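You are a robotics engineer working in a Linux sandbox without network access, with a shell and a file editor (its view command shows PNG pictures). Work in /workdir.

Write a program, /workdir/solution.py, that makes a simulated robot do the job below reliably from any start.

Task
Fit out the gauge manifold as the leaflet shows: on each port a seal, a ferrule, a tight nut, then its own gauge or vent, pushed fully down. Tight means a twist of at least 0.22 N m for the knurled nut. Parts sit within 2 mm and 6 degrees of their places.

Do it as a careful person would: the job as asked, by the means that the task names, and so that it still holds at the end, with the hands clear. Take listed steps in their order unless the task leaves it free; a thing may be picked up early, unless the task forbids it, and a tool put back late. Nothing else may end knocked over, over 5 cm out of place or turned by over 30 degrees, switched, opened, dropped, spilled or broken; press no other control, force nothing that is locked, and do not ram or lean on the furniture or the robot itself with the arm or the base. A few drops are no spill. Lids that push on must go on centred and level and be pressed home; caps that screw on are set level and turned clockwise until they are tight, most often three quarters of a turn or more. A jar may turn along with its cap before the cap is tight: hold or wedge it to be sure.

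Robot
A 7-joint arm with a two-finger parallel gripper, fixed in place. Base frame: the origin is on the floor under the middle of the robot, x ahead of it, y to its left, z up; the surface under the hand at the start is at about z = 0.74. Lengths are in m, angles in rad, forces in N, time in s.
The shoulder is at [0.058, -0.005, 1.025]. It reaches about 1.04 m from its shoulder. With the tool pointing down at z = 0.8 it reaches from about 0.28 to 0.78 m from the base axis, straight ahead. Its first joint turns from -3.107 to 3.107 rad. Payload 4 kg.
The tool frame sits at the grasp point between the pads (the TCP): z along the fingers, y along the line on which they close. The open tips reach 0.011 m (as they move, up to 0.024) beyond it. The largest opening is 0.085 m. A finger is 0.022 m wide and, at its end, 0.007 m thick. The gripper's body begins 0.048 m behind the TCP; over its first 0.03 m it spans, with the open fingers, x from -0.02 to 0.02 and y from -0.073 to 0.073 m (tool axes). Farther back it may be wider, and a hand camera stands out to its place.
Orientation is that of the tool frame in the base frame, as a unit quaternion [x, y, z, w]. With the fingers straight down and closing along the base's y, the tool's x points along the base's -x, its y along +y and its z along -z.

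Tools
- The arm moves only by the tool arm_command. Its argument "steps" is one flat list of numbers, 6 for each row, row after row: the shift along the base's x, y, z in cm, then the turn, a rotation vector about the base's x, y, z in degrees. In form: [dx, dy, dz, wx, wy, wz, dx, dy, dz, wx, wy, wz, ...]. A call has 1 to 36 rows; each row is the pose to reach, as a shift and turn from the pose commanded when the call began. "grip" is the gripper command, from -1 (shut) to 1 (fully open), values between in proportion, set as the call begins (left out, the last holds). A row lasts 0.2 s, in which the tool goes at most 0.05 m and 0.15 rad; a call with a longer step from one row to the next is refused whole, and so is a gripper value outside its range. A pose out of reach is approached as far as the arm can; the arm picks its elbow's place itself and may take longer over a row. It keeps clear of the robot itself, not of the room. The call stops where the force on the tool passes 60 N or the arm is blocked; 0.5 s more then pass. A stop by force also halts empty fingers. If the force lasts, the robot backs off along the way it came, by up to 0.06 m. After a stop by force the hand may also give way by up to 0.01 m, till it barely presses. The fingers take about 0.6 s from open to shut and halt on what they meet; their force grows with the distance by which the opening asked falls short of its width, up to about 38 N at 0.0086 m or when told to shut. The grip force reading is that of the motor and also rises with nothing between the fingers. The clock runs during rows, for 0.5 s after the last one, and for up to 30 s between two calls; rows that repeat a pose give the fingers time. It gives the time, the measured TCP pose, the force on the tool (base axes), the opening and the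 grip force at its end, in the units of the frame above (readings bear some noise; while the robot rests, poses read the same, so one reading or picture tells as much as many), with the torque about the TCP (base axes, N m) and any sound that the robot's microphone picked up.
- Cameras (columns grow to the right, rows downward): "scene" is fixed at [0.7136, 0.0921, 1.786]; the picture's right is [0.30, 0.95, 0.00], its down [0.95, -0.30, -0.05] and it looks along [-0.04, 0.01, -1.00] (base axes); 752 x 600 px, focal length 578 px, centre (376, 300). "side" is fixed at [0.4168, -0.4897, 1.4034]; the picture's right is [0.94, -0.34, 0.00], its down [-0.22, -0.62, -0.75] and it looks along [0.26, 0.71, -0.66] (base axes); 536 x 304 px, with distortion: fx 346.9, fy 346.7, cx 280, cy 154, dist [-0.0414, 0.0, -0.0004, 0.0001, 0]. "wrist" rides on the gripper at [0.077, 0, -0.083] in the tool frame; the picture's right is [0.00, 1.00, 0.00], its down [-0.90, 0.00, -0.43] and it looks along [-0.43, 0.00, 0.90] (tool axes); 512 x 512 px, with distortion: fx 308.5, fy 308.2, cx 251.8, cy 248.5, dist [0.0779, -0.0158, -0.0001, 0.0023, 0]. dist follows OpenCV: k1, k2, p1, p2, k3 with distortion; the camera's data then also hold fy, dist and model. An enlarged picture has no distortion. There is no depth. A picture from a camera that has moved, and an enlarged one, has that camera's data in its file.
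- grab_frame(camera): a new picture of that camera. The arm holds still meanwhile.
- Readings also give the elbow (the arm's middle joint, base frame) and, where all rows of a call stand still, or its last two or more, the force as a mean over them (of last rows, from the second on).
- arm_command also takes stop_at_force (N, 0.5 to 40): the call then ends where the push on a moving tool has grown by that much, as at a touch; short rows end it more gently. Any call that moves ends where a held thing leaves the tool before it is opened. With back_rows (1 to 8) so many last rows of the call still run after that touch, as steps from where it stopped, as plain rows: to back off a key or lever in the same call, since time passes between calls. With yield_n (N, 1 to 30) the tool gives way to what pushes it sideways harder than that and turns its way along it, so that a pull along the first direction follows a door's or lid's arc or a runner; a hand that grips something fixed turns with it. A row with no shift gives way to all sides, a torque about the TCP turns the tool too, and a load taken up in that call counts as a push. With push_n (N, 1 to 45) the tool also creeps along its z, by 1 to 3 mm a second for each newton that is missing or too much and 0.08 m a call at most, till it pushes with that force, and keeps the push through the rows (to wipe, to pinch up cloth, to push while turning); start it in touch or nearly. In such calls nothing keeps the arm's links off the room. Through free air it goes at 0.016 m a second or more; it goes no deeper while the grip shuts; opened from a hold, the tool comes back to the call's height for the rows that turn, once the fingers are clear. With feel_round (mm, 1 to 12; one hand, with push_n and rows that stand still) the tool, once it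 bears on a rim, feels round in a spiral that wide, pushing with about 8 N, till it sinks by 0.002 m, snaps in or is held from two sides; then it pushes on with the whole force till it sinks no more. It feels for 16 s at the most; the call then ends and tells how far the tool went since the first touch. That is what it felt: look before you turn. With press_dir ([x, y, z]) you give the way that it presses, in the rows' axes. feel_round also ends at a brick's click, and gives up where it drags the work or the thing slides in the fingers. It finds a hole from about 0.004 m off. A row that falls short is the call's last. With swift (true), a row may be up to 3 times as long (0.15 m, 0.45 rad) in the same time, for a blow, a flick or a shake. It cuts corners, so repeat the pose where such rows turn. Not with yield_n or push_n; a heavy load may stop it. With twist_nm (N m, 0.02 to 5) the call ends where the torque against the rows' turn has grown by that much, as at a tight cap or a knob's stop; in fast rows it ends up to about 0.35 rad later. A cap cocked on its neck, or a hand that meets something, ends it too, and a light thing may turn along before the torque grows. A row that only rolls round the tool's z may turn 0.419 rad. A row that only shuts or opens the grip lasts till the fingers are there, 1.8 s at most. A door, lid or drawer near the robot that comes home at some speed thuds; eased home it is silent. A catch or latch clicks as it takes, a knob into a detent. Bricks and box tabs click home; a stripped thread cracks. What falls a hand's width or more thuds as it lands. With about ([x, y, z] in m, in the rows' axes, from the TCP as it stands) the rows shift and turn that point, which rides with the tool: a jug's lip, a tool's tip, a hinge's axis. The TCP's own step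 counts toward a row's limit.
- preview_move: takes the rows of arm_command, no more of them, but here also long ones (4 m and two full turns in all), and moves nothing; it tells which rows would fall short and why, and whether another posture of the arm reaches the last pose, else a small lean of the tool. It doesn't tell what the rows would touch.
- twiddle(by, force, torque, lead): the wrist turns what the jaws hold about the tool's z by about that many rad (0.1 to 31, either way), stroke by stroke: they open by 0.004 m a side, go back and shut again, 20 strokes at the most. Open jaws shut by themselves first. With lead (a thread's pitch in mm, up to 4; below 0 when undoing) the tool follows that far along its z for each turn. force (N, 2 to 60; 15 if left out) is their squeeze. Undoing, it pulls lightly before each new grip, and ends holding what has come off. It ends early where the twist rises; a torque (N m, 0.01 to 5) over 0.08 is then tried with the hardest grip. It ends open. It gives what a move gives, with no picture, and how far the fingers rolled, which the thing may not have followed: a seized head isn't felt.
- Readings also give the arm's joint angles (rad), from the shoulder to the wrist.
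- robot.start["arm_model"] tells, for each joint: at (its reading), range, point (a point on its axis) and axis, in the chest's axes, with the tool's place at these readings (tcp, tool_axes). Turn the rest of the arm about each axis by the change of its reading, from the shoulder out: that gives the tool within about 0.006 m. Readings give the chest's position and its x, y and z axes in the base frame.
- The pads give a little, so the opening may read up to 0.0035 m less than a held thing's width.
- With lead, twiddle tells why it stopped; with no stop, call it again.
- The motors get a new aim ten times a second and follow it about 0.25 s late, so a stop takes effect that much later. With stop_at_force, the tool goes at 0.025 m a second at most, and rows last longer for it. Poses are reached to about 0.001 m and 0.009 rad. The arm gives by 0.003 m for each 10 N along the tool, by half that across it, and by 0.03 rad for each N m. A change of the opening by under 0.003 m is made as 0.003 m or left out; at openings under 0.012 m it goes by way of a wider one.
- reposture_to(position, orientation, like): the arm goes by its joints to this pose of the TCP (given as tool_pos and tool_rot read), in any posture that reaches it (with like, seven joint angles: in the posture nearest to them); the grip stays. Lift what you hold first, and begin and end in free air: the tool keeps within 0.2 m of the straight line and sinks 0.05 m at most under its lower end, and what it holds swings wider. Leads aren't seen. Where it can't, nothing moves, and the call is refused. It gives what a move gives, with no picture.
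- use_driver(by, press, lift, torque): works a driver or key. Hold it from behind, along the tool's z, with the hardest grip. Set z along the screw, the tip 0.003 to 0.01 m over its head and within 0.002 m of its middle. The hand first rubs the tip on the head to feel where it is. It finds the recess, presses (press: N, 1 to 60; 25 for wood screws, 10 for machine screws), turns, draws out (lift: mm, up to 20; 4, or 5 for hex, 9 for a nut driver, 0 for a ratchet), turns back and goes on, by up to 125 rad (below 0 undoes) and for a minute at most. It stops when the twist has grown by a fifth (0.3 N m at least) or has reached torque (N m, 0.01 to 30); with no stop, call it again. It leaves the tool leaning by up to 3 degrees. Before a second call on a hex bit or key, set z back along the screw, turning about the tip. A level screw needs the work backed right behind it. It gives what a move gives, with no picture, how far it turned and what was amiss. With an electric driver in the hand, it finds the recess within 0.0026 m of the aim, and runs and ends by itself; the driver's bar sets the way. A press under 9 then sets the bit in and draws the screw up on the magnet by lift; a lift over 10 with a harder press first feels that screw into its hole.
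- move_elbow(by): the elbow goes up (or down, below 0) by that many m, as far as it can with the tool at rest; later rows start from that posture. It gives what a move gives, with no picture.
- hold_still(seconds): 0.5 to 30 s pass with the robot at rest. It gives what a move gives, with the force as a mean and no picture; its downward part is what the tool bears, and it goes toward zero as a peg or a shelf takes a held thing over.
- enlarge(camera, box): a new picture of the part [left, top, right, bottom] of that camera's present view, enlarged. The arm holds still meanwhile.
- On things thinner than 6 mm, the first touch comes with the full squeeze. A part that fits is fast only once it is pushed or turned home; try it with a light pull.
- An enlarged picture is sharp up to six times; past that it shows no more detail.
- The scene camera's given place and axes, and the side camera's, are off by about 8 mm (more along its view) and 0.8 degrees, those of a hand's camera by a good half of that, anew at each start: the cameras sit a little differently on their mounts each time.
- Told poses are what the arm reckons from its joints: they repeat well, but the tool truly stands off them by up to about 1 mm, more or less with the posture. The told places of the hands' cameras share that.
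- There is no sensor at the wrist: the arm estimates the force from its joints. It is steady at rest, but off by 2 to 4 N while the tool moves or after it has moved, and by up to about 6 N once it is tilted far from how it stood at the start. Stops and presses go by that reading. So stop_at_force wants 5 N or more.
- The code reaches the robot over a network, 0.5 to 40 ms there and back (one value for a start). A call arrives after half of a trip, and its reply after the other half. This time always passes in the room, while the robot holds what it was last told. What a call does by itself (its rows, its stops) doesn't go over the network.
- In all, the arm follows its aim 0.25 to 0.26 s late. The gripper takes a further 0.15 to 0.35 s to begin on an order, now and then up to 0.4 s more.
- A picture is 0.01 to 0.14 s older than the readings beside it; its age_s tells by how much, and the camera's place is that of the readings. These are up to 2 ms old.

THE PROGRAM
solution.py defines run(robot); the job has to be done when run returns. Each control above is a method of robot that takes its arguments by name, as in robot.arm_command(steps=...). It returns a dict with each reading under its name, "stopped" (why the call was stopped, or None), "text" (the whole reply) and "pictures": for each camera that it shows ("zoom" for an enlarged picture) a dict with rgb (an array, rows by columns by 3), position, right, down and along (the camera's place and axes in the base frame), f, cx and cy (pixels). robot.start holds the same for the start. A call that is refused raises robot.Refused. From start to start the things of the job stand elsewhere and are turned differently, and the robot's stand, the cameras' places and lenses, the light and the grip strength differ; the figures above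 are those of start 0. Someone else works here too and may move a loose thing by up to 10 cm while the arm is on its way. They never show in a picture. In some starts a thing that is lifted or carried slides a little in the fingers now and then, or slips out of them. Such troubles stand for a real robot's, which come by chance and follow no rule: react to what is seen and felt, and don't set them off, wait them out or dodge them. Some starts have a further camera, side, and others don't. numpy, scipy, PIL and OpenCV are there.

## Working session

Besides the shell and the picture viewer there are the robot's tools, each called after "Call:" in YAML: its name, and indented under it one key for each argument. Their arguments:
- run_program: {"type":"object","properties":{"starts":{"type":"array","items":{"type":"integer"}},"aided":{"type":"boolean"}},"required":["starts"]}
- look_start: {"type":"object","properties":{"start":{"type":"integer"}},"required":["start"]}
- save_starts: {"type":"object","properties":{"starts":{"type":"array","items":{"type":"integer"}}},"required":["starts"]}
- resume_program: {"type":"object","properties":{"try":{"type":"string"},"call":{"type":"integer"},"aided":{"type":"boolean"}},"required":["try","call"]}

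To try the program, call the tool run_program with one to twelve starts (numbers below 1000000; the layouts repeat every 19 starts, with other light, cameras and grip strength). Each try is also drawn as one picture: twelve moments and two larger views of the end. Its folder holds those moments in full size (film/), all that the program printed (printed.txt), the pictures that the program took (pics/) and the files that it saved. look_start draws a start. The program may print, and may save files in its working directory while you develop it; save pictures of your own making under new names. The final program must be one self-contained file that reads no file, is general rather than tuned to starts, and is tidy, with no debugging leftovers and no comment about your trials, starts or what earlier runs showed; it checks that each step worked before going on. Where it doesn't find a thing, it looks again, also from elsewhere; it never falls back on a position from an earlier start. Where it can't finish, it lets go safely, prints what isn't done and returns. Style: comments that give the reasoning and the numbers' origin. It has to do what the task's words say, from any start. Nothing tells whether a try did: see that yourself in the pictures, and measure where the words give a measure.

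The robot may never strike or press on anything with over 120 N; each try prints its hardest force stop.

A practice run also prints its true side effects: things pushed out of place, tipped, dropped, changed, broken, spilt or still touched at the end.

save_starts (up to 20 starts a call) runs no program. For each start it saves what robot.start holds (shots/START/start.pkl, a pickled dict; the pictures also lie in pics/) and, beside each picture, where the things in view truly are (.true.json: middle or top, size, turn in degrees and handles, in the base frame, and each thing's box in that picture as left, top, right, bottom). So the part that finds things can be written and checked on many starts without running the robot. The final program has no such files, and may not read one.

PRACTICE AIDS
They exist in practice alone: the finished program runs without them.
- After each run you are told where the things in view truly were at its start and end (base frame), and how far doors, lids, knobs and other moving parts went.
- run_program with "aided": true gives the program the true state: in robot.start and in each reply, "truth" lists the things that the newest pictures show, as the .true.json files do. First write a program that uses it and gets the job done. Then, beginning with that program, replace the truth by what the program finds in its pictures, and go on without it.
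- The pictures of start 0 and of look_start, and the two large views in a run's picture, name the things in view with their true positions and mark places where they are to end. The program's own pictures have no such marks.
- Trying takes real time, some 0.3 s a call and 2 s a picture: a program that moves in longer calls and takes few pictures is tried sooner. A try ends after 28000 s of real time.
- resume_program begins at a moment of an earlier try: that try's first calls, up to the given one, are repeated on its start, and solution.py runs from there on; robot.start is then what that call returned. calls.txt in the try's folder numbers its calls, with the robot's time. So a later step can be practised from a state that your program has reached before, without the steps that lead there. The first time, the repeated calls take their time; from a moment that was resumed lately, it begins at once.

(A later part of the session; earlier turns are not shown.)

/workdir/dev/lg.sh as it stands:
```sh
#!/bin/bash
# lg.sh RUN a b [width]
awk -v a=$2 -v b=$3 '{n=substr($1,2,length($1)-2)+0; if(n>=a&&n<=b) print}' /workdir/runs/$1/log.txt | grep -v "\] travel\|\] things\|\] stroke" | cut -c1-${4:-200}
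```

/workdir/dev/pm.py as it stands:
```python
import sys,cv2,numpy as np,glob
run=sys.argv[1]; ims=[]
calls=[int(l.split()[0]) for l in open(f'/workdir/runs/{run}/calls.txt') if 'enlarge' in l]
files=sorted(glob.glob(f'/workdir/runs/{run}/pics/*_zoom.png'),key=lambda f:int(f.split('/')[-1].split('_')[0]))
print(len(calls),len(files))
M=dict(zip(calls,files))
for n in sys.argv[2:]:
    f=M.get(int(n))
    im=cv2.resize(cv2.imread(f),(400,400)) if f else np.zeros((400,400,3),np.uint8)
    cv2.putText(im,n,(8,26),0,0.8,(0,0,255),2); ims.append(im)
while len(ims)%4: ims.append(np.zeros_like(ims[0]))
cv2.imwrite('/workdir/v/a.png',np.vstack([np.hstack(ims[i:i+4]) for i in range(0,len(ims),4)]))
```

```bash
cd /workdir && dev/lg.sh 068_start194 318 430 220 | grep -v "strays nut \[\]" | head -50; grep -E "^\[(33[0-9]|34[0-9])\] things" runs/068_start194/log.txt | cut -c1-400; python3 dev/pm.py 068_start194 323 341 343 345 347 421 422 423
```

```text
[318] TEST DROP nut 0.6 [0.5553 0.0712 0.8921]
[321] TROUBLE test drop
[326] inspect nut None
[328] search [] []
[328] plan nut [ 0.6821 -0.0691  0.7491] tilt 0 higher 0 room 12.22 21.34 cost 0.08323
[330] plan nut [ 0.6821 -0.069   0.7491] tilt 0 higher 0 room 12.21 21.34 cost 0.008403
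[332] measure nut [ 0.682  -0.0691  0.7401] [-0.1875 -0.0781  0.    ] 2.63 
[332] polarity 2.63 1.185
[333] descend [ 0.0416 -0.2864 -0.0713] [-2.1 -0.3  3.8] 
[334] grip 0.0407 30.5 [-1.9 -1.   4. ]
[336] TEST DROP nut 0.6 [ 0.6239 -0.0313  0.8926]
[339] TROUBLE test drop
[344] inspect nut None
[368] unwind [ 0.78 -0.08  1.4   2.14  0.13  0.64 -0.1 ] [-0.66  0.02  0.    2.11 -0.    0.63  0.01]
[379] strays nut [(array([ 0.7422, -0.0375,  0.7425]), -89, np.True_)]
[421] strays nut [(array([ 0.7429, -0.0338,  0.7413]), -89, np.True_)]
[421] search [] [('nut', array([ 0.7429, -0.0338,  0.7503]))]
[423] strays nut [(array([ 0.7464, -0.0339,  0.7619]), -89, np.True_)]
[423] righting nut [ 0.7464 -0.0339  0.7619] steep True flip False rise 0 [-0.007  0.     0.   ] tilt 20 0.01 seat [0.3844 0.3704 0.7401] 6.222
[423] righting nut [ 0.7464 -0.0339  0.7619] steep True flip False rise 0 [-0.007  0.     0.   ] tilt 20 0.01 seat [0.4645 0.2104 0.7401] 6.222
[423] righting nut [ 0.7464 -0.0339  0.7619] steep True flip False rise 2 [-0.007  0.     0.   ] tilt 20 0.01 seat [0.3844 0.3704 0.7401] 6.743
[423] righting nut [ 0.7464 -0.0339  0.7619] steep True flip False rise 2 [-0.007  0.     0.   ] tilt 20 0.01 seat [0.4645 0.2104 0.7401] 6.743
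[423] righting nut [ 0.7464 -0.0339  0.7619] steep True flip False rise 4 [-0.007  0.     0.   ] tilt 20 0.01 seat [0.3844 0.3704 0.7401] 7.327
[423] righting nut [ 0.7464 -0.0339  0.7619] steep True flip False rise 4 [-0.007  0.     0.   ] tilt 20 0.01 seat [0.4645 0.2104 0.7401] 7.327
[423] righting nut [ 0.7464 -0.0339  0.7619] steep True flip False rise 6 [-0.007  0.     0.   ] tilt 10 0.01 seat [0.3844 0.3704 0.7401] 8.213
[423] righting nut [ 0.7464 -0.0339  0.7619] steep True flip False rise 6 [-0.007  0.     0.   ] tilt 10 0.01 seat [0.4645 0.2104 0.7401] 8.213
[423] righting nut [ 0.7464 -0.0339  0.7619] steep True flip False rise 8 [-0.007  0.     0.   ] tilt 10 0.01 seat [0.3844 0.3704 0.7401] 8.922
[423] righting nut [ 0.7464 -0.0339  0.7619] steep True flip False rise 8 [-0.007  0.     0.   ] tilt 10 0.01 seat [0.4645 0.2104 0.7401] 8.922
[426] descend [ 0.2438  0.0586 -0.251 ] [-0.5  1.9  1.2] 
[427] pinch 0 30.4 [-0.9  2.2  1.2]
[428] TROUBLE the fingers have no proper hold of the fallen nut
[330] things cold ca(0.559 0.429 0.88) thermoc(0.470 0.529 0.82) thermal(0.389 0.253 0.90) vent fi_LYING(0.445 0.006 0.89) nut(0.413 0.136 1.47) nut(0.682 -0.069 1.50) nut(0.428 -0.110 1.50) nut(0.481 -0.037 1.50)
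[342] things cold ca(0.559 0.429 0.88) thermoc(0.470 0.529 0.82) thermal(0.389 0.253 0.90) nut(0.413 0.136 1.47) nut(0.428 -0.110 1.50) vent fi_LYING(0.445 0.008 0.89) nut(0.480 -0.035 1.50)
[346] things cold ca(0.559 0.429 0.88) thermoc(0.470 0.529 0.82) thermal(0.389 0.253 0.90) nut(0.428 -0.110 1.50) nut(0.480 -0.035 1.50) vent fi_LYING(0.445 0.006 0.89) nut(0.413 0.135 1.47)
[348] things cold ca(0.559 0.429 0.88) thermoc(0.470 0.529 0.82) thermal(0.389 0.253 0.90) nut(0.480 -0.035 1.50) vent fi_LYING(0.445 0.006 0.89) nut(0.413 0.135 1.47) nut(0.425 -0.112 1.50)
5548 5548
```

```bash
cd /workdir && cat dev/src/b_vision.py
```

```text
# ------------------------------------------------------------------------------------ vision

MAT_RGB = np.array([68, 130, 142])   # the teal mat in plain light; it serves as the grey card
CLEAR = 1.0                          # edge scores: 1.3 to 6 on a part, up to 0.6 beside it
SURE = 0.8                           # colour scores: a standing gauge matches a lying one by up to 0.75


class View:
    """A picture and its camera. `mount` corrects the camera's told place: a shift and a turn in
    its own axes. `gain` carries a colour balance over to a picture that shows little mat."""

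    def __init__(self, picture, mount=np.zeros(6), gain=None):
        self.f = picture["f"]
        self.centre = np.array([picture["cx"], picture["cy"]]) - 0.5
        self.rgb = np.ascontiguousarray(picture["rgb"])
        u, _, vt = np.linalg.svd(np.array([picture["right"], picture["down"], picture["along"]]).T)
        self.told = Pose(np.array(picture["position"]), u @ vt)
        self.camera = self.told * Pose(mount[:3], turn(mount[3:]))
        self.unseen = np.zeros(self.rgb.shape[:2], np.uint8)
        self.gain = self.balance() if gain is None else gain
        self.shares = {}

    def pixels(self, points):
        q = self.camera.local(points)
        return self.centre + self.f * q[..., :2] / np.maximum(q[..., 2:], MM)

    def on_plane(self, pixel, z):
        ray = self.camera.R @ np.append((np.asarray(pixel) - self.centre) / self.f, 1)
        return self.camera.p + ray * (z - self.camera.p[2]) / min(ray[2], -1e-6)

    def sample(self, image, points, beyond=0):
        at = self.pixels(points).astype(np.float32)
        rows = at.reshape(-1, at.shape[-2], 2)
        values = cv2.remap(image, rows, None, cv2.INTER_LINEAR, borderValue=beyond)
        return values.reshape(at.shape[:-1] + image.shape[2:])

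    def cover(self, corners):
        """Marks what lies behind the convex body with these corners as unseen."""
        at = np.clip(self.pixels(corners), -2e4, 2e4).astype(np.int32)
        cv2.fillConvexPoly(self.unseen, cv2.convexHull(at), 1)
        self.shares.clear()

    def sees(self, points):
        return self.sample(self.unseen, np.atleast_2d(points), beyond=1) == 0

    def overlooks(self, point):
        """At a flatter angle than this, places come out several mm off and standing looks like lying."""
        return unit(self.camera.p - point)[2] > 0.55

    def balance(self):
        h, s, v = cv2.split(cv2.cvtColor(self.rgb.astype(np.float32), cv2.COLOR_RGB2HSV))
        mat = (h > 165) & (h < 205) & (s > 0.3) & (v > 60)
        return MAT_RGB / np.median(self.rgb[mat], 0) if mat.mean() > 0.02 else np.ones(3)

    @cached_property
    def even(self):
        return cv2.GaussianBlur((self.rgb * self.gain).astype(np.float32), (0, 0), 0.6)

    @cached_property
    def colours(self):
        """The colour class of each pixel, by hue (degrees), saturation and brightness."""
        h, s, v = cv2.split(cv2.cvtColor(self.even, cv2.COLOR_RGB2HSV))
        tinted = (s > 0.3) & (s * v > 20)
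        return np.select([tinted & ((h < 14) | (h > 340)), tinted & (h > 22) & (h < 68),
                          tinted & (h > 95) & (h < 168), tinted & (h >= 168) & (h < 207),
                          tinted & (h >= 207) & (h < 245), tinted, v > 118],
                         [RED, YELLOW, GREEN, MAT, BLUE, OTHER, WHITE], DARK).astype(np.uint8)

    def share(self, colour, points):
        """How far the picture has this colour at each point, from 0 to 1."""
        if colour not in self.shares:
            mask = (self.colours == colour) & (self.unseen == 0)
            self.shares[colour] = cv2.GaussianBlur(mask.astype(np.float32), (0, 0), 1.0)
        return self.sample(self.shares[colour], points)

    def amid_mat(self, point):
        """The parts lie on the mat. Beyond it stand other things, which may look like them."""
        return self.share(MAT, point + circle(0.05)).mean() > 0.1

    def blobs(self, colour, z, least):
        """Middles, on the plane at z, of patches of this colour of at least that area (m^2)."""
        mask = ((self.colours == colour) & (self.unseen == 0)).astype(np.uint8)
        _, _, stats, middles = cv2.connectedComponentsWithStats(mask)
        found = []
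        for area, middle in zip(stats[1:, cv2.CC_STAT_AREA], middles[1:]):
            at = self.on_plane(middle, z)
            if area > 8 and least < area * (self.camera.local(at)[2] / self.f) ** 2 < 0.005:
                found.append(at)
        return found

    @cached_property
    def slopes(self):
        """Squared slopes (xx, xy, yy) summed over the colours, so that any contrast is an edge."""
        smooth = cv2.GaussianBlur(self.rgb.astype(np.float32), (0, 0), 1.2)
        gy, gx = np.gradient(smooth, axis=(0, 1))
        return np.stack([(gx * gx).sum(2), (gx * gy).sum(2), (gy * gy).sum(2)], 2)


def best_fit(score, points, pose, pivot, ways, finest=1 / 8):
    """Moves `points` of a body at `pose` to where `score` is highest; gives that pose and score.

    `ways` lists (shift, turn about pivot, count): a step and how many of them are tried either
    way. The best of that grid is then polished with ever smaller steps."""
    steps = np.array([np.append(shift, rotvec) for shift, rotvec, _ in ways])
    arms = (pose(points) - pivot).astype(np.float32)

    def best_of(trials):
        scores = []
        for chunk in np.array_split(trials @ steps, 1 + len(trials) * len(points) // 300000):
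            turned = arms @ turn(chunk[:, 3:]).transpose(0, 2, 1)
            scores.append(score(turned + pivot + chunk[:, None, :3]))
        scores = np.concatenate(scores)
        return trials[scores.argmax()], scores.max()

    x, value = best_of(lattice(*[range(-count, count + 1) for _, _, count in ways]))
    around, size = lattice(*[(0, -1, 1)] * len(ways)), 0.5
    for _ in range(40):
        better, value = best_of(x + size * around)
        size /= 2 if np.array_equal(better, x) else 1
        x = better
        if size < finest:
            break
    return pose.turned((x @ steps)[3:], pivot).shifted((x @ steps)[:3]), value


def slide(direction, step, count):
    return direction * step, np.zeros(3), count


def swing(axis, step, count):
    return np.zeros(3), axis * step, count


def fit_colours(views, pattern, pose, pivot, ways):
    """Fits a pattern, a list of (points, colour, weight); the score is a mean over the views."""
    ends = np.cumsum([len(points) for points, _, _ in pattern])

    def score(trials):
        groups = np.split(trials, ends[:-1], axis=1)
        return sum(weight * view.share(colour, group).mean(1) for view in views
                   for group, (_, colour, weight) in zip(groups, pattern)) / len(views)

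    return best_fit(score, np.vstack([points for points, _, _ in pattern]), pose, pivot, ways)


def fit_edges(view, edges, pose, pivot, ways):
    """Fits edges, given as points and directions. An edge scores by the root of the slope across
    it less that along it: strong contrasts don't dominate, and texture counts for nothing."""
    points, directions = edges
    seen = view.sees(pose(points))
    if seen.sum() < 30:
        return pose, 0.0
    points, directions = points[seen], directions[seen]
    tx, ty = unit(view.pixels(pose(points + directions * MM)) - view.pixels(pose(points))).T
    across = np.stack([ty * ty, -2 * tx * ty, tx * tx], 1).astype(np.float32)
    along = np.stack([tx * tx, 2 * tx * ty, ty * ty], 1).astype(np.float32)

    def score(trials):
        slopes = view.sample(view.slopes, trials)
        root = [np.sqrt(np.sqrt(np.abs(np.einsum("knc,nc->kn", slopes, w)))) for w in (across, along)]
        return (root[0] - root[1]).mean(1)

    return best_fit(score, points, pose, pivot, ways, finest=1 / 32)


def fit_shape(view, shape, pose, ways, stretch=1.0):
    """Fits a part's edges; which of them show is settled anew once it is nearly found."""
    for these in (ways, [(shift, rotvec, 1) for shift, rotvec, _ in ways]):
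        points, directions = shape.edges(pose.local(view.camera.p) / stretch)
        pose, score = fit_edges(view, (points * stretch, directions * stretch), pose, pose(points.mean(0)), these)
    return pose, score


def sight_lines(view, point):
    """Two directions across the line of sight to a point, and the one along it."""
    ray = unit(point - view.camera.p)
    up = unit(np.cross(view.camera.R[:, 0], ray))
    return np.cross(ray, up), up, ray


def sideways(step, count):
    return [slide(EAST, step, count), slide(NORTH, step, count)]


def frame_points(half_x, half_y, z, step=8):
    """Points round a rectangle; the arguments are in mm."""
    xs, ys = (np.linspace(-h, h, 2 + int(2 * h / step)) for h in (half_x, half_y))
    return np.vstack([lattice(xs, [-half_y, half_y], [z]), lattice([-half_x, half_x], ys, [z])]) * MM


def on_leaflet(points):
    return points[:, :1] * EAST + points[:, 1:2] * LEAFLET_SLOPE + 0.15 * LEAFLET_SLOPE


# Each pattern has its colour just inside the body's rim, and lacks it just outside.
MANIFOLD_LOOK = [(frame_points(151, 19, 56), WHITE, 1), (frame_points(159, 27, 56), WHITE, -1),
                 (lattice([-179, -173], [-10, 0, 10], [52]) * MM, YELLOW, 0.3),
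                 (lattice([-110, -88, 88, 110], [-58, -45, 45, 58], [6]) * MM, DARK, 0.3)]
RACK_LOOK = [(frame_points(61, 61, 30, 12), DARK, 0.5), (frame_points(25, 25, 30, 12), DARK, 0.5),
             (frame_points(69, 69, 30, 12), DARK, -0.6), (frame_points(85, 85, 0, 16), MAT, 0.3)]
BOARD_LOOK = [(frame_points(51, 51, 3, 12), WHITE, 0.6), (frame_points(10, 10, 3), WHITE, 0.4),
              (frame_points(59, 59, 3, 12), WHITE, -0.6), (frame_points(66, 66, 0, 16), MAT, 0.3)]
LEAFLET_LOOK = [(on_leaflet(frame_points(208, 146, 0, 16)), WHITE, 0.5),
                (on_leaflet(frame_points(218, 156, 0, 16)), WHITE, -0.3),
                (on_leaflet(lattice([-260, -240, -225, -216, 216, 225, 240, 260],
                                    [-140, -110, -80, -50], [0]) * MM), WHITE, -0.3),
                (on_leaflet(lattice(np.linspace(-200, 200, 21), [-144, -130], [0]) * MM), WHITE, 0.5),
                (lattice(np.linspace(-200, 200, 21), [-5, -15], [0]) * MM, MAT, 0.4)]


def on_table(step, count, turn_step, turn_count):
    return sideways(step, count) + [swing(UP, turn_step, turn_count)]


def find_manifold(view, table):
    """Tries the bar at every heading from each yellow patch that could be its end cap."""
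    fits = [fit_colours([view], MANIFOLD_LOOK, Pose.level(cap - END_CAP), cap,
                        on_table(5 * MM, 1, 3 * DEG, 60))
            for cap in view.blobs(YELLOW, table + END_CAP[2], 100e-6) if 0.25 < gap(cap, 0) < 1.1]
    pose, score = max(fits, key=lambda fit: fit[1], default=(None, 0))
    return pose if score > 0.85 else None


def find_square(views, look, near):
    """The rack or the seals' board, within 0.2 m of `near`."""
    pose, _ = fit_colours(views, look, near, near.p, on_table(12 * MM, 17, 15 * DEG, 3))
    return fit_colours(views, look, pose, pose.p, on_table(3 * MM, 2, 3 * DEG, 3))


def fit_ridges(view, board):
    """The board is square; only the edges of its ridges tell which way round it lies."""
    points = lattice(np.linspace(-44, 44, 45), [-35.5, -24.5, 24.5, 35.5], [RIDGE_TOP / MM]) * MM
    fits = [fit_edges(view, (points, np.tile(EAST, (len(points), 1))), board.turned(UP * quarter, board.p),
                      board.p, on_table(MM, 4, 1.5 * DEG, 3)) for quarter in (0, np.pi / 2)]
    log('ridges', [(round(p.yaw / DEG), round(float(s), 2)) for p, s in fits]) #DEV
    return max(fits, key=lambda fit: fit[1])


def follow_square(view, look, pose):
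    """Where the rack or the board is now. It is sought anew only if its old place is in view and bare."""
    if not view.overlooks(pose.p):
        return pose
    if view.share(MAT, pose(frame_points(45, 45, 0))).mean() < 0.1:
        nearby, score = fit_colours([view], look, pose, pose.p, on_table(3 * MM, 2, 3 * DEG, 1))
        return nearby if score > 1 and gap(nearby.p, pose.p) > 3 * MM else pose
    moved, score = find_square([view], look, pose)
    return moved if score > 0.8 else pose


def find_leaflet(views, near):
    return fit_colours(views, LEAFLET_LOOK, near, near.p, on_table(14 * MM, 12, 4 * DEG, 9))


def ring_contrast(view, shape):
    """An image in which this kind of ring is brighter than its hole and than its surroundings,
    and the difference that counts as full."""
    r, g, b = cv2.split(view.even)
    if shape is FERRULE:
        return np.maximum((r + g) / 2 - b, -10), 40   # else black on teal would pass for brass
    if shape is NUT:
        return np.minimum(r, b), 45
    return -(g + b) / 2, 35


def find_rings(view, shape, foot_z, around, reach, least):
    """Level rings within `reach` of `around`, as (score, foot), the best first. The score is the
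    share of 16 spokes along which the ring stands out, so a partly hidden one still counts."""
    step = 1.25 * MM
    count = int(reach / step) + 24
    ticks = np.arange(-count, count + 1) * step
    plane = lattice(around[0] + ticks, around[1] + ticks, [foot_z + shape.height])
    plane = plane.reshape(len(ticks), len(ticks), 3)
    image, full = ring_contrast(view, shape)
    flat = view.sample(np.where(view.unseen > 0, np.float32("nan"), image), plane, beyond=np.nan)
    inner, outer = shape.outline[:, 0].min(), shape.radius

    def at(offset):
        i, j = 24 + np.round(offset[:2] / step).astype(int)
        return flat[i:i + len(ticks) - 48, j:j + len(ticks) - 48]

    score = 0
    for spoke in circle(1, n=16):
        beside = np.maximum(at(spoke * (inner - 3.5 * MM)), at(spoke * (outer + 3.5 * MM)))
        score = score + np.nan_to_num(np.clip((at(spoke * (inner + outer) / 2) - beside) / full, -0.5, 1.5))
    score = cv2.GaussianBlur(score / 16, (0, 0), 0.7)
    found = []
    while score.max() > least and len(found) < 8:
        i, j = np.unravel_index(score.argmax(), score.shape)
        found.append((score[i, j], plane[i + 24, j + 24] - UP * shape.height))
        cv2.circle(score, (int(j), int(i)), int(1.6 * outer / step), 0, -1)
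    return found


def gauge_look(shape, pose, camera):
    """The colour pattern of a gauge: its faces, and a rim round them that lacks its colours. Small
    faces weigh by the root of their size, as it is they that tell standing from lying."""
    eye, up = pose.local(camera), pose.R[2]
    faces, rim = {}, []
    for (r0, z0), (r1, z1), finish in shape.stretches():
        length = np.hypot(r1 - r0, z1 - z0)
        count = max(1, round(length / (4 * MM)))
        for share in (np.arange(count) + 0.5) / count if finish != OTHER else ():
            r = r0 + share * (r1 - r0)
            ring = circle(r, z0 + share * (z1 - z0), max(5, int(1.5 * r / MM)))
            normal = (unit(ring * [1, 1, 0]) * (z1 - z0) - UP * (r1 - r0)) / length
            sight = unit(eye - ring)
            facing = np.sum(normal * sight, 1)
            shows = (facing > 0.35) & ~shape.hides(ring, eye)
            if finish in SHINE:
                shows &= (2 * facing[:, None] * normal - sight) @ up > 0.4
            else:
                rim += [ring + 3.5 * MM * normal, ring + 7 * MM * normal]
            faces.setdefault(SHINE.get(finish, finish), []).extend(ring[shows])
    faces = {colour: np.array(points) for colour, points in faces.items() if len(points) > 2}
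    rim = np.vstack(rim)
    rim = rim[~shape.hides(rim, eye) & ~shape.hides(rim, 2 * rim - eye)]
    rim = rim[::1 + len(rim) // 120]
    total = sum(np.sqrt(len(points)) for points in faces.values())
    return ([(points[::1 + len(points) // 90], colour, np.sqrt(len(points)) / total)
             for colour, points in faces.items()]
            + [(rim, colour, -1.0) for colour in {PAINT[shape], max(faces, key=lambda c: len(faces[c]))}])


def resting(shape, middle, table, lying_towards=None):
    """The pose of a gauge whose head is over `middle`: on its stem, or with its head that way."""
    if lying_towards is None:
        return Pose.level([middle[0], middle[1], table])
    # The vent's knob is too short to lie on, so it rests on knob and stem, head 6 degrees up.
    pitch = 84 * DEG if shape is VENT else 90 * DEG
    R = turn(UP * lying_towards) @ turn(NORTH * pitch)
    return Pose(np.append(middle[:2], table + shape.radius) - R[:, 2] * shape.grip_at, R)


def fit_gauge(view, shape, pose, step, count):
    ways = sideways(step, count) if pose.axis[2] > 0.7 else on_table(step, count, 8 * DEG, 1)
    return fit_colours([view], gauge_look(shape, pose, view.camera.p), pose, pose(UP * shape.grip_at), ways)


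def find_gauge(view, shape, table, allowed):
    """Tries the gauge standing and lying at each patch of its colour; gives (pose, score). Of a
    gauge that is partly hidden, one can't tell whether it stands or lies."""
    def heads(colour, height, least):
        return [head for head in view.blobs(colour, table + height, least)
                if allowed(head) and view.overlooks(head) and view.sees(head + circle(shape.radius + 8 * MM)).all()]

    fits = [fit_gauge(view, shape, resting(shape, head, table), 4 * MM, 5)
            for colour in ([GREEN, DARK] if shape is THERMOCOUPLE else [PAINT[shape]])   # its top is black
            for head in heads(colour, shape.grip_at, 150e-6)]
    fits += [fit_gauge(view, shape, resting(shape, head, table, towards), 5 * MM, 3)
             for head in heads(PAINT[shape], shape.radius, 300e-6) for towards in np.arange(12) * 30 * DEG]
    pose, score = max(fits, key=lambda fit: fit[1], default=(None, 0))
    if score < 0.3 or view.sees(part_corners(shape, pose)).mean() < 0.85:
        return None, 0
    return fit_gauge(view, shape, pose, 2 * MM, 1)


def upended(view, pose):
    """Whether a nut there shows its open side."""
    up, down = (fit_shape(view, shape, pose, sideways(0.6 * MM, 10))[1] for shape in (NUT, UPENDED_NUT))
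    log('polarity', up, down) #DEV
    return down > max(up, CLEAR)


def ring_patches(view, shape):
    """The rectangle round each whole patch of such a ring's colour: its middle, and half of each side."""
    red, green, blue = cv2.split(view.even)
    if shape is FERRULE:
        mask = view.colours == YELLOW
    elif shape is NUT:   # darker grey is shadow
        mask = np.isin(view.colours, (WHITE, DARK)) & (green > 60)
    else:   # the seal's brown, about (60, 41, 34), shows only in enlargements
        mask = (red > 1.15 * green) & (red < 2.4 * green) & (blue > 0.6 * green) & (green < 90)
        mask = cv2.medianBlur(mask.astype(np.uint8), 5) > 0
    mask &= cv2.dilate(view.unseen, np.ones((5, 5), np.uint8)) == 0
    contours, _ = cv2.findContours(mask.astype(np.uint8), cv2.RETR_LIST, cv2.CHAIN_APPROX_SIMPLE)
    boxes = [cv2.boxPoints(cv2.minAreaRect(contour)) for contour in contours
             if cv2.contourArea(contour, True) < -25 and 0 < contour.min() and contour.max() < len(mask) - 1]
    return [(box.mean(0), (box[1] - box[0]) / 2, (box[2] - box[1]) / 2) for box in boxes]


def find_on_port(view, shape, home):
    """The pose of such a part on the port, at or near `home`, or None. The rims of a port pass for
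    a part's edges, so its colour has to show first; a nut is known by hiding the brass."""
    if shape in GAUGES:   # one that has caught on the seal stands 14 mm high
        pose, score = fit_gauge(view, shape, home.shifted(UP * 7 * MM), 2 * MM, 3)
        log('colour', score) #DEV
        return fit_shape(view, shape, pose, sideways(0.8 * MM, 4) + [slide(UP, 2 * MM, 4)])[0] if score > 0.5 else None
    if shape is NUT:
        pose, score = fit_shape(view, shape, home, sideways(0.6 * MM, 14))
        brass = view.share(YELLOW, pose(circle(12.5 * MM, NUT.height))).mean()
        return pose if score > CLEAR and brass < 0.2 else None
    if shape is SEAL:   # black against the steel rim: all round the ledge and not in the bore, if it lies flat
        green, middle = view.even[..., 1], home(UP * SEAL.grip_at)
        rim = np.median(view.sample(green, middle + circle(15.6 * MM, 5 * MM)))
        ledge, bore = (view.sample(green, middle + circle(r * MM)) < 0.45 * rim for r in (12, 7.5))
        log('seal', ledge.mean(), bore.mean()) #DEV
        if ledge.mean() > 0.95 and bore.mean() < 0.05:
            return home
        return home.shifted(UP * 6 * MM) if ledge.mean() + bore.mean() > 0.1 else None
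    rings = find_rings(view, shape, home.p[2], home.p, 0.016, 0.6)
    return fit_shape(view, shape, Pose.level(rings[0][1]), sideways(0.4 * MM, 4))[0] if rings else None
```

View /workdir/v/a.png

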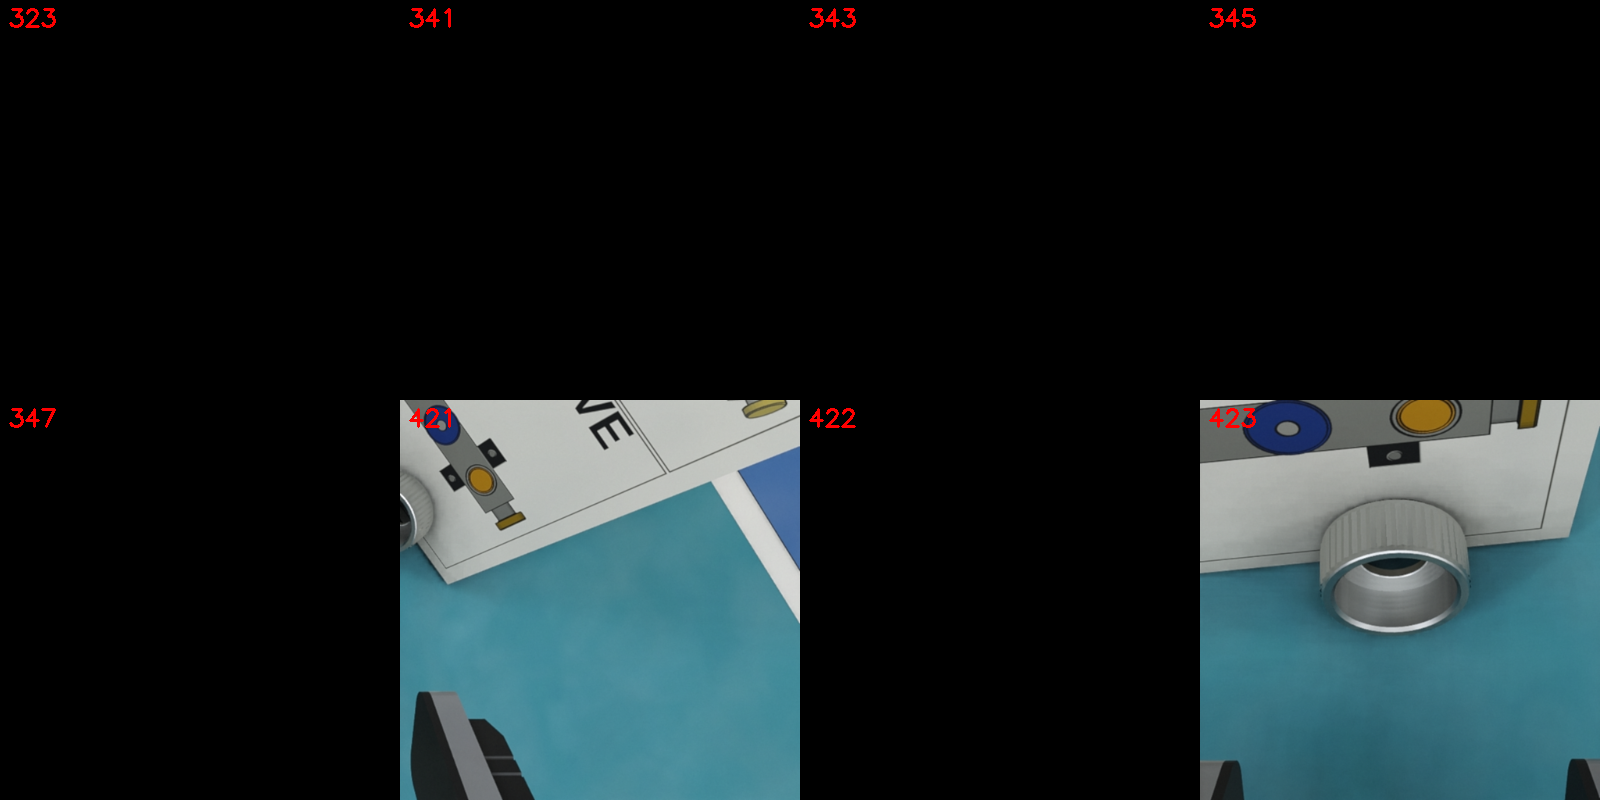

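```bash
cd /workdir && cat dev/drops.py | head -50; ls runs | sed 's/_start.*//' | sort | uniq -c | tail -32 | awk '{printf "%s:%s ",$2,$1}'; echo; for n in 051 053 055 058 062; do echo "== $n"; python3 dev/drops.py $n 2>&1 | cut -c1-170 | head -24; done
```

```text
import sys; sys.path.insert(0,'dev')
import pickle,glob,os,numpy as np,re
np.set_printoptions(precision=3,suppress=True,linewidth=200)
def light(d):
    out=[]; f=open(f'/workdir/runs/{d}/rec.pkl','rb')
    while True:
        try: out.append(pickle.load(f))
        except EOFError: return out
if __name__=='__main__':
  for run in [r[5:] for a in sys.argv[1:] for r in sorted(glob.glob(f'runs/{a}*')) if os.path.exists(r+'/rec.pkl')]:
    R=light(run)
    for i,(n,kw,o) in enumerate(R):
        if o.get('stopped') and 'left the tool' in o['stopped']:
            g=max(j for j in range(i) if R[j][0]=='arm_command' and 'grip' in R[j][1] and len(R[j][1]['steps'])==6)
            p0=np.array(R[g][2]['tool_pos'])
            name=[m for m in re.findall(r'\[(\d+)\] measure (\w+)',open(f'runs/{run}/log.txt').read()) if int(m[0])<=i][-1][1]
            def T(j): return [t for t in R[j][2].get('truth') or [] if name in t['name'] and 'board' not in t['name'] and not (name=='thermal' and 'couple' in t['name'])]
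            before=[np.array(t['centre']) for j in range(max(0,g-40),g) for t in T(j) if np.linalg.norm(np.array(t['centre'])-p0)>0.06]
            print(run,i,name,'t %.1f'%(o['time_s']-R[g][2]['time_s']),'calls',i-g,'from',p0,'to',np.array(o['tool_pos']),'w',R[g][2]['width'],R[g][2]['gripper_force'],'->',o['width'],o['stopped'][:17])
            seen=None
            for j in range(i,min(i+9,len(R))):
                now=[(t['centre'],t.get('tilt')) for t in T(j) if all(np.linalg.norm(b-t['centre'])>0.003 for b in before)]
                if now and now!=seen: print('      ',j,now); seen=now
037:1 038:12 039:12 040:1 041:6 042:1 043:1 044:1 045:1 046:1 047:1 048:1 049:1 050:1 051:12 052:1 053:12 054:12 055:12 056:2 057:8 058:12 059:1 060:1 061:6 062:4 063:12 064:12 065:2 066:4 067:4 068:8 
== 051
051_start109 568 thermocouple t 4.7 calls 2 from [0.557 0.421 0.824] to [0.649 0.168 0.947] w 0.0316 16.0 -> 0.0228 stopped in row 9:
       568 [([0.611, 0.188, 0.758], 82)]
       569 [([0.458, 0.192, 0.756], 90)]
       570 [([0.433, 0.193, 0.756], 90)]
051_start112 162 ferrule t 1.3 calls 1 from [ 0.446 -0.05   0.769] to [ 0.447 -0.051  0.808] w 0.0269 34.2 -> 0.018 stopped in row 5:
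       162 [([0.454, -0.043, 0.745], 0)]
051_start112 173 ferrule t 3.8 calls 2 from [ 0.455 -0.043  0.769] to [0.537 0.074 0.898] w 0.0272 38.4 -> 0.0196 stopped in row 5:
       173 [([0.513, 0.048, 0.754], 90)]
051_start112 344 nut t 1.9 calls 1 from [ 0.502 -0.322  0.765] to [ 0.503 -0.323  0.881] w 0.0405 42.1 -> 0.0299 stopped in row 8:
051_start112 481 nut t 50.8 calls 26 from [0.584 0.1   0.832] to [0.738 0.69  0.834] w 0.0491 0.1 -> 0.05 stopped in row 1:
051_start112 492 nut t 74.3 calls 37 from [0.584 0.1   0.832] to [0.738 0.69  0.831] w 0.0491 0.1 -> 0.0508 stopped in row 1:
051_start113 578 nut t 1.5 calls 1 from [ 0.79  -0.286  0.768] to [ 0.786 -0.285  0.811] w 0.0408 24.0 -> 0.0321 stopped in row 5:
       578 [([0.789, -0.286, 0.749], 0)]
051_start118 123 ferrule t 2.1 calls 1 from [0.414 0.183 0.77 ] to [0.423 0.179 0.893] w 0.0273 24.1 -> 0.0185 stopped in row 9:
       123 [([0.412, 0.169, 0.745], 179)]
051_start119 114 ferrule t 2.3 calls 1 from [0.518 0.404 0.767] to [0.519 0.405 0.89 ] w 0.0273 27.9 -> 0.0165 stopped in row 9:
       114 [([0.506, 0.404, 0.747], 3)]
       115 [([0.507, 0.404, 0.745], 0)]
== 053
053_start121 106 ferrule t 1.4 calls 1 from [0.511 0.376 0.768] to [0.512 0.376 0.827] w 0.0272 30.2 -> 0.0165 stopped in row 6:
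       106 [([0.513, 0.372, 0.745], 0)]
053_start122 305 nut t 4.0 calls 2 from [ 0.514 -0.048  0.766] to [ 0.55  -0.219  0.895] w 0.0408 25.6 -> 0.032 stopped in row 6:
       305 [([0.547, -0.15, 0.751], 4)]
       306 [([0.547, -0.16, 0.749], 0)]
053_start125 174 nut t 1.9 calls 1 from [ 0.519 -0.074  0.765] to [ 0.52  -0.074  0.888] w 0.0405 43.4 -> 0.0319 stopped in row 9:
       174 [([0.528, -0.067, 0.749], 0)]
053_start125 313 nut t 2.1 calls 1 from [0.563 0.292 0.765] to [0.563 0.293 0.881] w 0.0407 35.2 -> 0.0319 stopped in row 8:
       313 [([0.546, 0.284, 0.749], 0)]
053_start125 385 cold t 1.4 calls 1 from [0.458 0.311 0.83 ] to [0.457 0.311 0.886] w 0.0499 36.6 -> 0.0407 stopped in row 6:
       385 [([0.455, 0.312, 0.795], 0)]
053_start129 80 seal t 2.4 calls 1 from [ 0.669 -0.192  0.779] to [ 0.669 -0.192  0.89 ] w 0.013 32.2 -> 0.0036 stopped in row 8:
       80 [([0.612, -0.282, 0.753], 118)]
       81 [([0.56, -0.255, 0.742], 180)]
053_start129 168 ferrule t 2.4 calls 1 from [0.483 0.322 0.767] to [0.484 0.324 0.891] w 0.0274 35.4 -> 0.0173 stopped in row 9:
       168 [([0.5, 0.303, 0.745], 1)]
       169 [([0.5, 0.303, 0.745], 0)]
053_start130 148 ferrule t 2.0 calls 1 from [0.572 0.23  0.766] to [0.573 0.231 0.878] w 0.0272 32.5 -> 0.0192 stopped in row 8:
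       148 [([0.575, 0.223, 0.745], 0)]
053_start130 192 nut t 1.5 calls 1 from [0.549 0.148 0.764] to [0.55  0.147 0.816] w 0.0408 26.8 -> 0.0324 stopped in row 5:
       192 [([0.545, 0.147, 0.749], 0)]
053_start131 467 cold t 4.1 calls 2 from [0.387 0.379 0.829] to [0.485 0.256 0.952] w 0.05 29.1 -> 0.0411 stopped in row 5:
       467 [([0.449, 0.311, 0.795], 0)]
== 055
== 058
058_start154 298 nut t 1.5 calls 1 from [0.495 0.119 0.765] to [0.495 0.119 0.829] w 0.0404 22.1 -> 0.03 stopped in row 6:
       298 [([0.497, 0.128, 0.749], 0)]
       304 [([0.432, 0.176, 0.749], 0)]
058_start154 478 thermal t 1.4 calls 1 from [0.684 0.641 0.83 ] to [0.684 0.64  0.878] w 0.04 18.3 -> 0.0312 stopped in row 6:
       478 [([0.692, 0.648, 0.794], 3)]
       479 [([0.69, 0.648, 0.794], 1)]
       480 [([0.69, 0.649, 0.794], 0)]
058_start155 238 nut t 1.6 calls 1 from [ 0.474 -0.321  0.765] to [ 0.474 -0.321  0.829] w 0.0404 23.0 -> 0.0316 stopped in row 6:
       238 [([0.461, -0.325, 0.749], 0)]
058_start155 368 nut t 1.8 calls 1 from [ 0.402 -0.254  0.765] to [ 0.403 -0.254  0.868] w 0.0408 23.6 -> 0.0324 stopped in row 7:
       368 [([0.419, -0.241, 0.749], 0)]
058_start155 378 nut t 2.0 calls 1 from [ 0.418 -0.241  0.766] to [ 0.419 -0.243  0.888] w 0.0408 28.9 -> 0.03 stopped in row 9:
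       378 [([0.443, -0.21, 0.749], 180)]
058_start157 49 seal t 3.3 calls 2 from [0.605 0.012 0.779] to [0.6   0.112 0.901] w 0.0136 16.4 -> 0.0044 stopped in row 4:
       49 [([0.587, 0.054, 0.742], 180)]
058_start157 111 seal t 5.9 calls 2 from [0.588 0.053 0.765] to [0.596 0.373 0.901] w 0.0136 15.8 -> 0.0048 stopped in row 15
       111 [([0.522, 0.483, 0.752], 51)]
       112 [([0.532, 0.52, 0.742], 0)]
== 062
```

```bash
cd /workdir && for r in 197 192 202 193; do echo "=== $r"; grep -E "TEST DROP|TROUBLE|pinch|=====|search|set aside" runs/068_start$r/log.txt | head -42 | cut -c1-150; done
```

```text
=== 197
[33] search [] []
[33] ===== seal 0
[50] ===== seal 1
[73] pinch 0.002 25.5 [-0.8 -0.9  2.3]
[94] TEST DROP seal 0.85 [0.6395 0.1731 0.8989]
[97] TROUBLE test drop
[142] search [] [('seal', array([0.7031, 0.2055, 0.7423]))]
[148] pinch 0.0268 31.1 [-0.2 -0.8  0.2]
[149] TROUBLE the fingers have no proper hold of the fallen seal
[194] search [] [('seal', array([0.7033, 0.2067, 0.7423]))]
[200] pinch 0.0044 27.3 [-0.2  1.1  7.4]
[230] ===== seal 2
[247] ===== seal 3
[264] ===== ferrule 0
[271] TROUBLE stopped in row 8: the held thing left the tool; the commanded pose is now the measured one
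[276] TROUBLE there is no ferrule where one seemed to be
[286] TEST DROP ferrule 0.85 [0.6177 0.1497 0.8971]
[289] TROUBLE test drop
[413] search ['ferrule'] []
[421] TEST DROP ferrule 0.6 [0.5782 0.2622 0.8954]
[424] TROUBLE test drop
[446] ===== ferrule 1
[473] ===== ferrule 2
[485] pinch 0.0244 30.5 [ 3.8 -1.7  3.6]
[486] TROUBLE the fingers have no proper hold of the fallen ferrule
[612] search ['ferrule'] []
[622] pinch 0.0244 30.7 [3.  0.2 6. ]
[623] TROUBLE the fingers have no proper hold of the fallen ferrule
[749] search ['ferrule'] []
[759] pinch 0.0244 31.3 [ 3.2 -0.9  2.4]
[760] TROUBLE the fingers have no proper hold of the fallen ferrule
[886] search ['ferrule'] []
[896] pinch 0.0244 30.5 [ 1.7 -2.2  2.8]
[897] TROUBLE the fingers have no proper hold of the fallen ferrule
[1023] search ['ferrule'] []
[1033] pinch 0 21.1 [-0.4 -0.9  1.5]
[1034] TROUBLE the fingers have no proper hold of the fallen ferrule
[1160] search ['ferrule'] []
[1170] pinch 0 21.5 [ 0.1 -1.2  0.3]
[1171] TROUBLE the fingers have no proper hold of the fallen ferrule
[1176] ===== ferrule 3
[1297] search ['ferrule'] []
=== 192
[35] search [] []
[35] ===== seal 0
[52] ===== seal 1
[60] TEST DROP seal 0.6 [0.6758 0.0802 0.8967]
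[63] TROUBLE test drop
[74] TEST DROP seal 0.6 [0.6547 0.054  0.8971]
[77] TROUBLE test drop
[97] ===== seal 2
[114] ===== seal 3
[122] pinch 0 19.4 [0.  0.5 0.4]
[123] TROUBLE the fingers have no proper hold of the fallen seal
[134] pinch 0 18.7 [-1.  -0.5  1.4]
[135] TROUBLE the fingers have no proper hold of the fallen seal
[146] pinch 0 20.8 [-0.8 -0.6  0.7]
[147] TROUBLE the fingers have no proper hold of the fallen seal
[158] pinch 0 20.4 [-0.4  0.2  1.1]
[159] TROUBLE the fingers have no proper hold of the fallen seal
[170] pinch 0 21 [-0.5 -0.4  0.8]
[171] TROUBLE the fingers have no proper hold of the fallen seal
[182] pinch 0 21.1 [ 0.9 -0.7  0.9]
[183] TROUBLE the fingers have no proper hold of the fallen seal
[186] ===== ferrule 0
[193] TROUBLE stopped in row 6: the held thing left the tool; the commanded pose is now the measured one
[213] ===== ferrule 1
[230] ===== ferrule 2
[234] TROUBLE the ferrule does not lie as it seemed to
[254] ===== nut 0
[261] TEST DROP nut 0 [0.5782 0.0256 0.8884]
[264] TROUBLE test drop
[275] TEST DROP nut 0.85 [0.6266 0.0788 0.8948]
[278] TROUBLE test drop
[287] search [] []
[304] ===== tightening 0
[347] ===== nut 1
[364] ===== tightening 1
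[407] ===== nut 2
[424] ===== tightening 2
[467] ===== cold cathode gauge 1
[490] ===== thermocouple gauge 2
[510] ===== vent fitting 0
[518] TEST DROP vent fitting 0 [0.463  0.2285 0.8416]
[521] TROUBLE test drop
=== 202
[37] search [] []
[37] ===== seal 0
[45] TEST DROP seal 0.85 [0.6059 0.1197 0.8986]
[48] TROUBLE test drop
[128] search [] [('seal', array([0.6221, 0.1861, 0.7421]))]
[134] pinch 0 18.9 [-0.6  0.2 -0.1]
[135] TROUBLE the fingers have no proper hold of the fallen seal
[155] ===== seal 1
[163] TEST DROP seal 0.6 [0.6397 0.1023 0.8962]
[166] TROUBLE test drop
[197] search [] []
[204] TROUBLE stopped in row 8: the held thing left the tool; the commanded pose is now the measured one
[224] ===== seal 2
[228] set aside nut [0.6509 0.0944 0.7491] [0.4042 0.2599 0.7401] False
[250] TROUBLE there is no seal where one seemed to be
[324] search [] [('seal', array([0.3908, 0.2652, 0.7421]))]
[326] TROUBLE there is no room to take the fallen seal
[330] TROUBLE there is no room to take the fallen seal
[334] TROUBLE there is no room to take the fallen seal
[336] ===== seal 3
[338] TROUBLE there is no room to take the fallen seal
[342] TROUBLE there is no room to take the fallen seal
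[346] TROUBLE there is no room to take the fallen seal
[348] ===== ferrule 0
[350] TROUBLE there is no room to take the fallen seal
[354] TROUBLE there is no room to take the fallen seal
[358] TROUBLE there is no room to take the fallen seal
[360] ===== ferrule 1
[362] TROUBLE there is no room to take the fallen seal
[366] TROUBLE there is no room to take the fallen seal
[370] TROUBLE there is no room to take the fallen seal
[372] ===== seal 2
[374] TROUBLE there is no room to take the fallen seal
[378] TROUBLE there is no room to take the fallen seal
[382] TROUBLE there is no room to take the fallen seal
[384] ===== seal 3
[386] TROUBLE there is no room to take the fallen seal
[390] TROUBLE there is no room to take the fallen seal
[394] TROUBLE there is no room to take the fallen seal
[396] ===== ferrule 0
[398] TROUBLE there is no room to take the fallen seal
[402] TROUBLE there is no room to take the fallen seal
=== 193
[35] search [] []
[35] ===== seal 0
[52] ===== seal 1
[69] ===== seal 2
[77] TEST DROP seal 0.85 [ 0.5265 -0.3825  0.8998]
[80] TROUBLE test drop
[91] TEST DROP seal 0.85 [ 0.5351 -0.3728  0.8995]
[94] TROUBLE test drop
[153] search [] [('seal', array([ 0.5862, -0.3891,  0.7424]))]
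[155] TROUBLE there is no seal where one seemed to be
[215] search [] [('seal', array([ 0.5864, -0.3893,  0.7424]))]
[217] TROUBLE there is no seal where one seemed to be
[340] search ['seal'] []
[342] set aside vent fitting [ 0.6003 -0.3953  0.7864] [ 0.217  -0.4858  0.7404] False
[364] TROUBLE the fingers missed the seal
[372] TROUBLE there is no seal where one seemed to be
[497] search ['seal', 'seal'] []
[497] TROUBLE no loose seal is to be seen
[620] search ['seal', 'seal'] []
[620] TROUBLE no loose seal is to be seen
[743] search ['seal', 'seal'] []
[743] TROUBLE no loose seal is to be seen
[745] ===== seal 3
[866] search ['seal', 'seal'] []
[866] TROUBLE no loose seal is to be seen
[989] search ['seal', 'seal'] []
[989] TROUBLE no loose seal is to be seen
[1112] search ['seal', 'seal'] []
[1112] TROUBLE no loose seal is to be seen
[1114] ===== ferrule 0
[1131] ===== ferrule 1
[1148] ===== nut 0
[1156] TEST DROP nut 0.3 [ 0.3741 -0.3975  0.8904]
[1159] TROUBLE test drop
[1179] ===== tightening 0
[1222] ===== nut 1
[1239] ===== tightening 1
[1282] ===== cold cathode gauge 1
[1302] ===== vent fitting 0
[1322] ===== seal 2
[1441] search ['seal', 'seal'] []
[1441] TROUBLE no loose seal is to be seen
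```

```bash
cd /workdir && cat > dev/pm2.py <<'E'
import sys,cv2,numpy as np,glob
ims=[]
for a in sys.argv[1:]:
    run,ns=a.split(':')
    for n in ns.split(','):
        n=int(n); fs=sorted(glob.glob(f'/workdir/runs/{run}/p*_zoom.jpg')); have={int(f.split('/')[-1][1:].split('_')[0]):f for f in fs}
        if not have:
            calls=[int(l.split()[0]) for l in open(f'/workdir/runs/{run}/calls.txt') if 'enlarge' in l]
            have=dict(zip(calls,sorted(glob.glob(f'/workdir/runs/{run}/pics/*_zoom.png'),key=lambda f:int(f.split('/')[-1].split('_')[0]))))
        m=max(k for k in have if k<=n)
        im=cv2.resize(cv2.imread(have[m]),(400,400)); cv2.putText(im,'%s:%d'%(run.split('start')[1],m),(8,26),0,0.8,(0,0,255),2); ims.append(im)
while len(ims)%4: ims.append(np.zeros_like(ims[0]))
cv2.imwrite('/workdir/v/a.png',np.vstack([np.hstack(ims[i:i+4]) for i in range(0,len(ims),4)]))
E
dev/lg.sh 068_start197 473 486 200 | grep -v righting| head; dev/lg.sh 068_start197 473 486 200 | grep righting | tail -2; dev/lg.sh 068_start192 114 123 200 | tail -8;  dev/lg.sh 068_start202 224 250 170 | grep -v "descend" | head -24; python3 dev/pm2.py 068_start197:481,1029 068_start192:118,130 068_start202:228,234,250,326 068_start193:155,217,361,372
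```

```text
[473] inspect ferrule [-0.025  0.45   0.   ]
[473] ===== ferrule 2
[475] inspect ferrule None
[479] inspect ferrule None
[481] strays ferrule [(array([0.784 , 0.2302, 0.7403]), -136, np.False_)]
[484] descend [0.5661 0.3659 1.017 ] [ 0.8 -1.8  1.5] 
[485] pinch 0.0244 30.5 [ 3.8 -1.7  3.6]
[486] TROUBLE the fingers have no proper hold of the fallen ferrule
[481] righting ferrule [0.784  0.2302 0.7403] steep False flip False rise 6 [-0.007  0.     0.   ] tilt 50 0.0028 seat [0.4349 0.4411 0.7403] 6.917
[481] righting ferrule [0.784  0.2302 0.7403] steep False flip False rise 6 [-0.007  0.     0.   ] tilt 40 0.0028 seat [ 0.495  -0.0188  0.7403] 7.583
[118] righting seal [0.6754 0.0774 0.7405] steep False flip False rise 8 [ 0. -0.  0.] tilt 0 0 seat [0.4346 0.3893 0.7415] 6.437
[118] righting seal [0.6754 0.0774 0.7405] steep False flip False rise 8 [ 0.0035 -0.0061  0.    ] tilt 0 0 seat [0.4346 0.4693 0.7415] 6.871
[118] righting seal [0.6754 0.0774 0.7405] steep False flip False rise 8 [ 0.0035 -0.0061  0.    ] tilt 0 0 seat [0.4346 0.3893 0.7415] 6.871
[118] righting seal [0.6754 0.0774 0.7405] steep False flip False rise 10 [ 0. -0.  0.] tilt 0 0 seat [0.4346 0.4693 0.7415] 7.437
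[118] righting seal [0.6754 0.0774 0.7405] steep False flip False rise 10 [ 0. -0.  0.] tilt 0 0 seat [0.4346 0.3893 0.7415] 7.437
[121] descend [0.4583 0.0527 5.0449] [-0.3 -0.3  1.2] stopped in row 15: the force on the tool changed by as much as was asked; the commanded pose now lies on the row's line, as far along as the tool 
[122] pinch 0 19.4 [0.  0.5 0.4]
[123] TROUBLE the fingers have no proper hold of the fallen seal
[224] seal 1 0
[224] inspect seal [0. 0. 0.]
[224] ===== seal 2
[228] set aside nut [0.6509 0.0944 0.7491] [0.4042 0.2599 0.7401] False
[228] plan nut [0.6509 0.0944 0.7491] tilt 0 higher 0 room 9.064 31.62 cost 0.57
[230] plan nut [0.6513 0.0941 0.7491] tilt 0 higher 0 room 10.72 31.62 cost 0.3358
[232] measure nut [0.6501 0.0932 0.7401] [-1.2188 -0.875   0.    ] 2.883 
[232] polarity 2.883 1.11
[234] grip 0.0409 24 [ 0.3 -0.6 -0.2]
[237] hold nut w 0.0409 [-0.82 -0.01  0.78] 2.938 | [-0.3  -0.02  0.36] pitch -0.5469 2.936 tilt -0.2181 TRUE [-0.7 -0.4  0.3] tilt 0
[242] plan seal [0.6338 0.1066 0.7421] tilt 0 higher 0 room 6.648 25.57 cost 0.7165
[250] strays seal []
[250] TROUBLE there is no seal where one seemed to be
```

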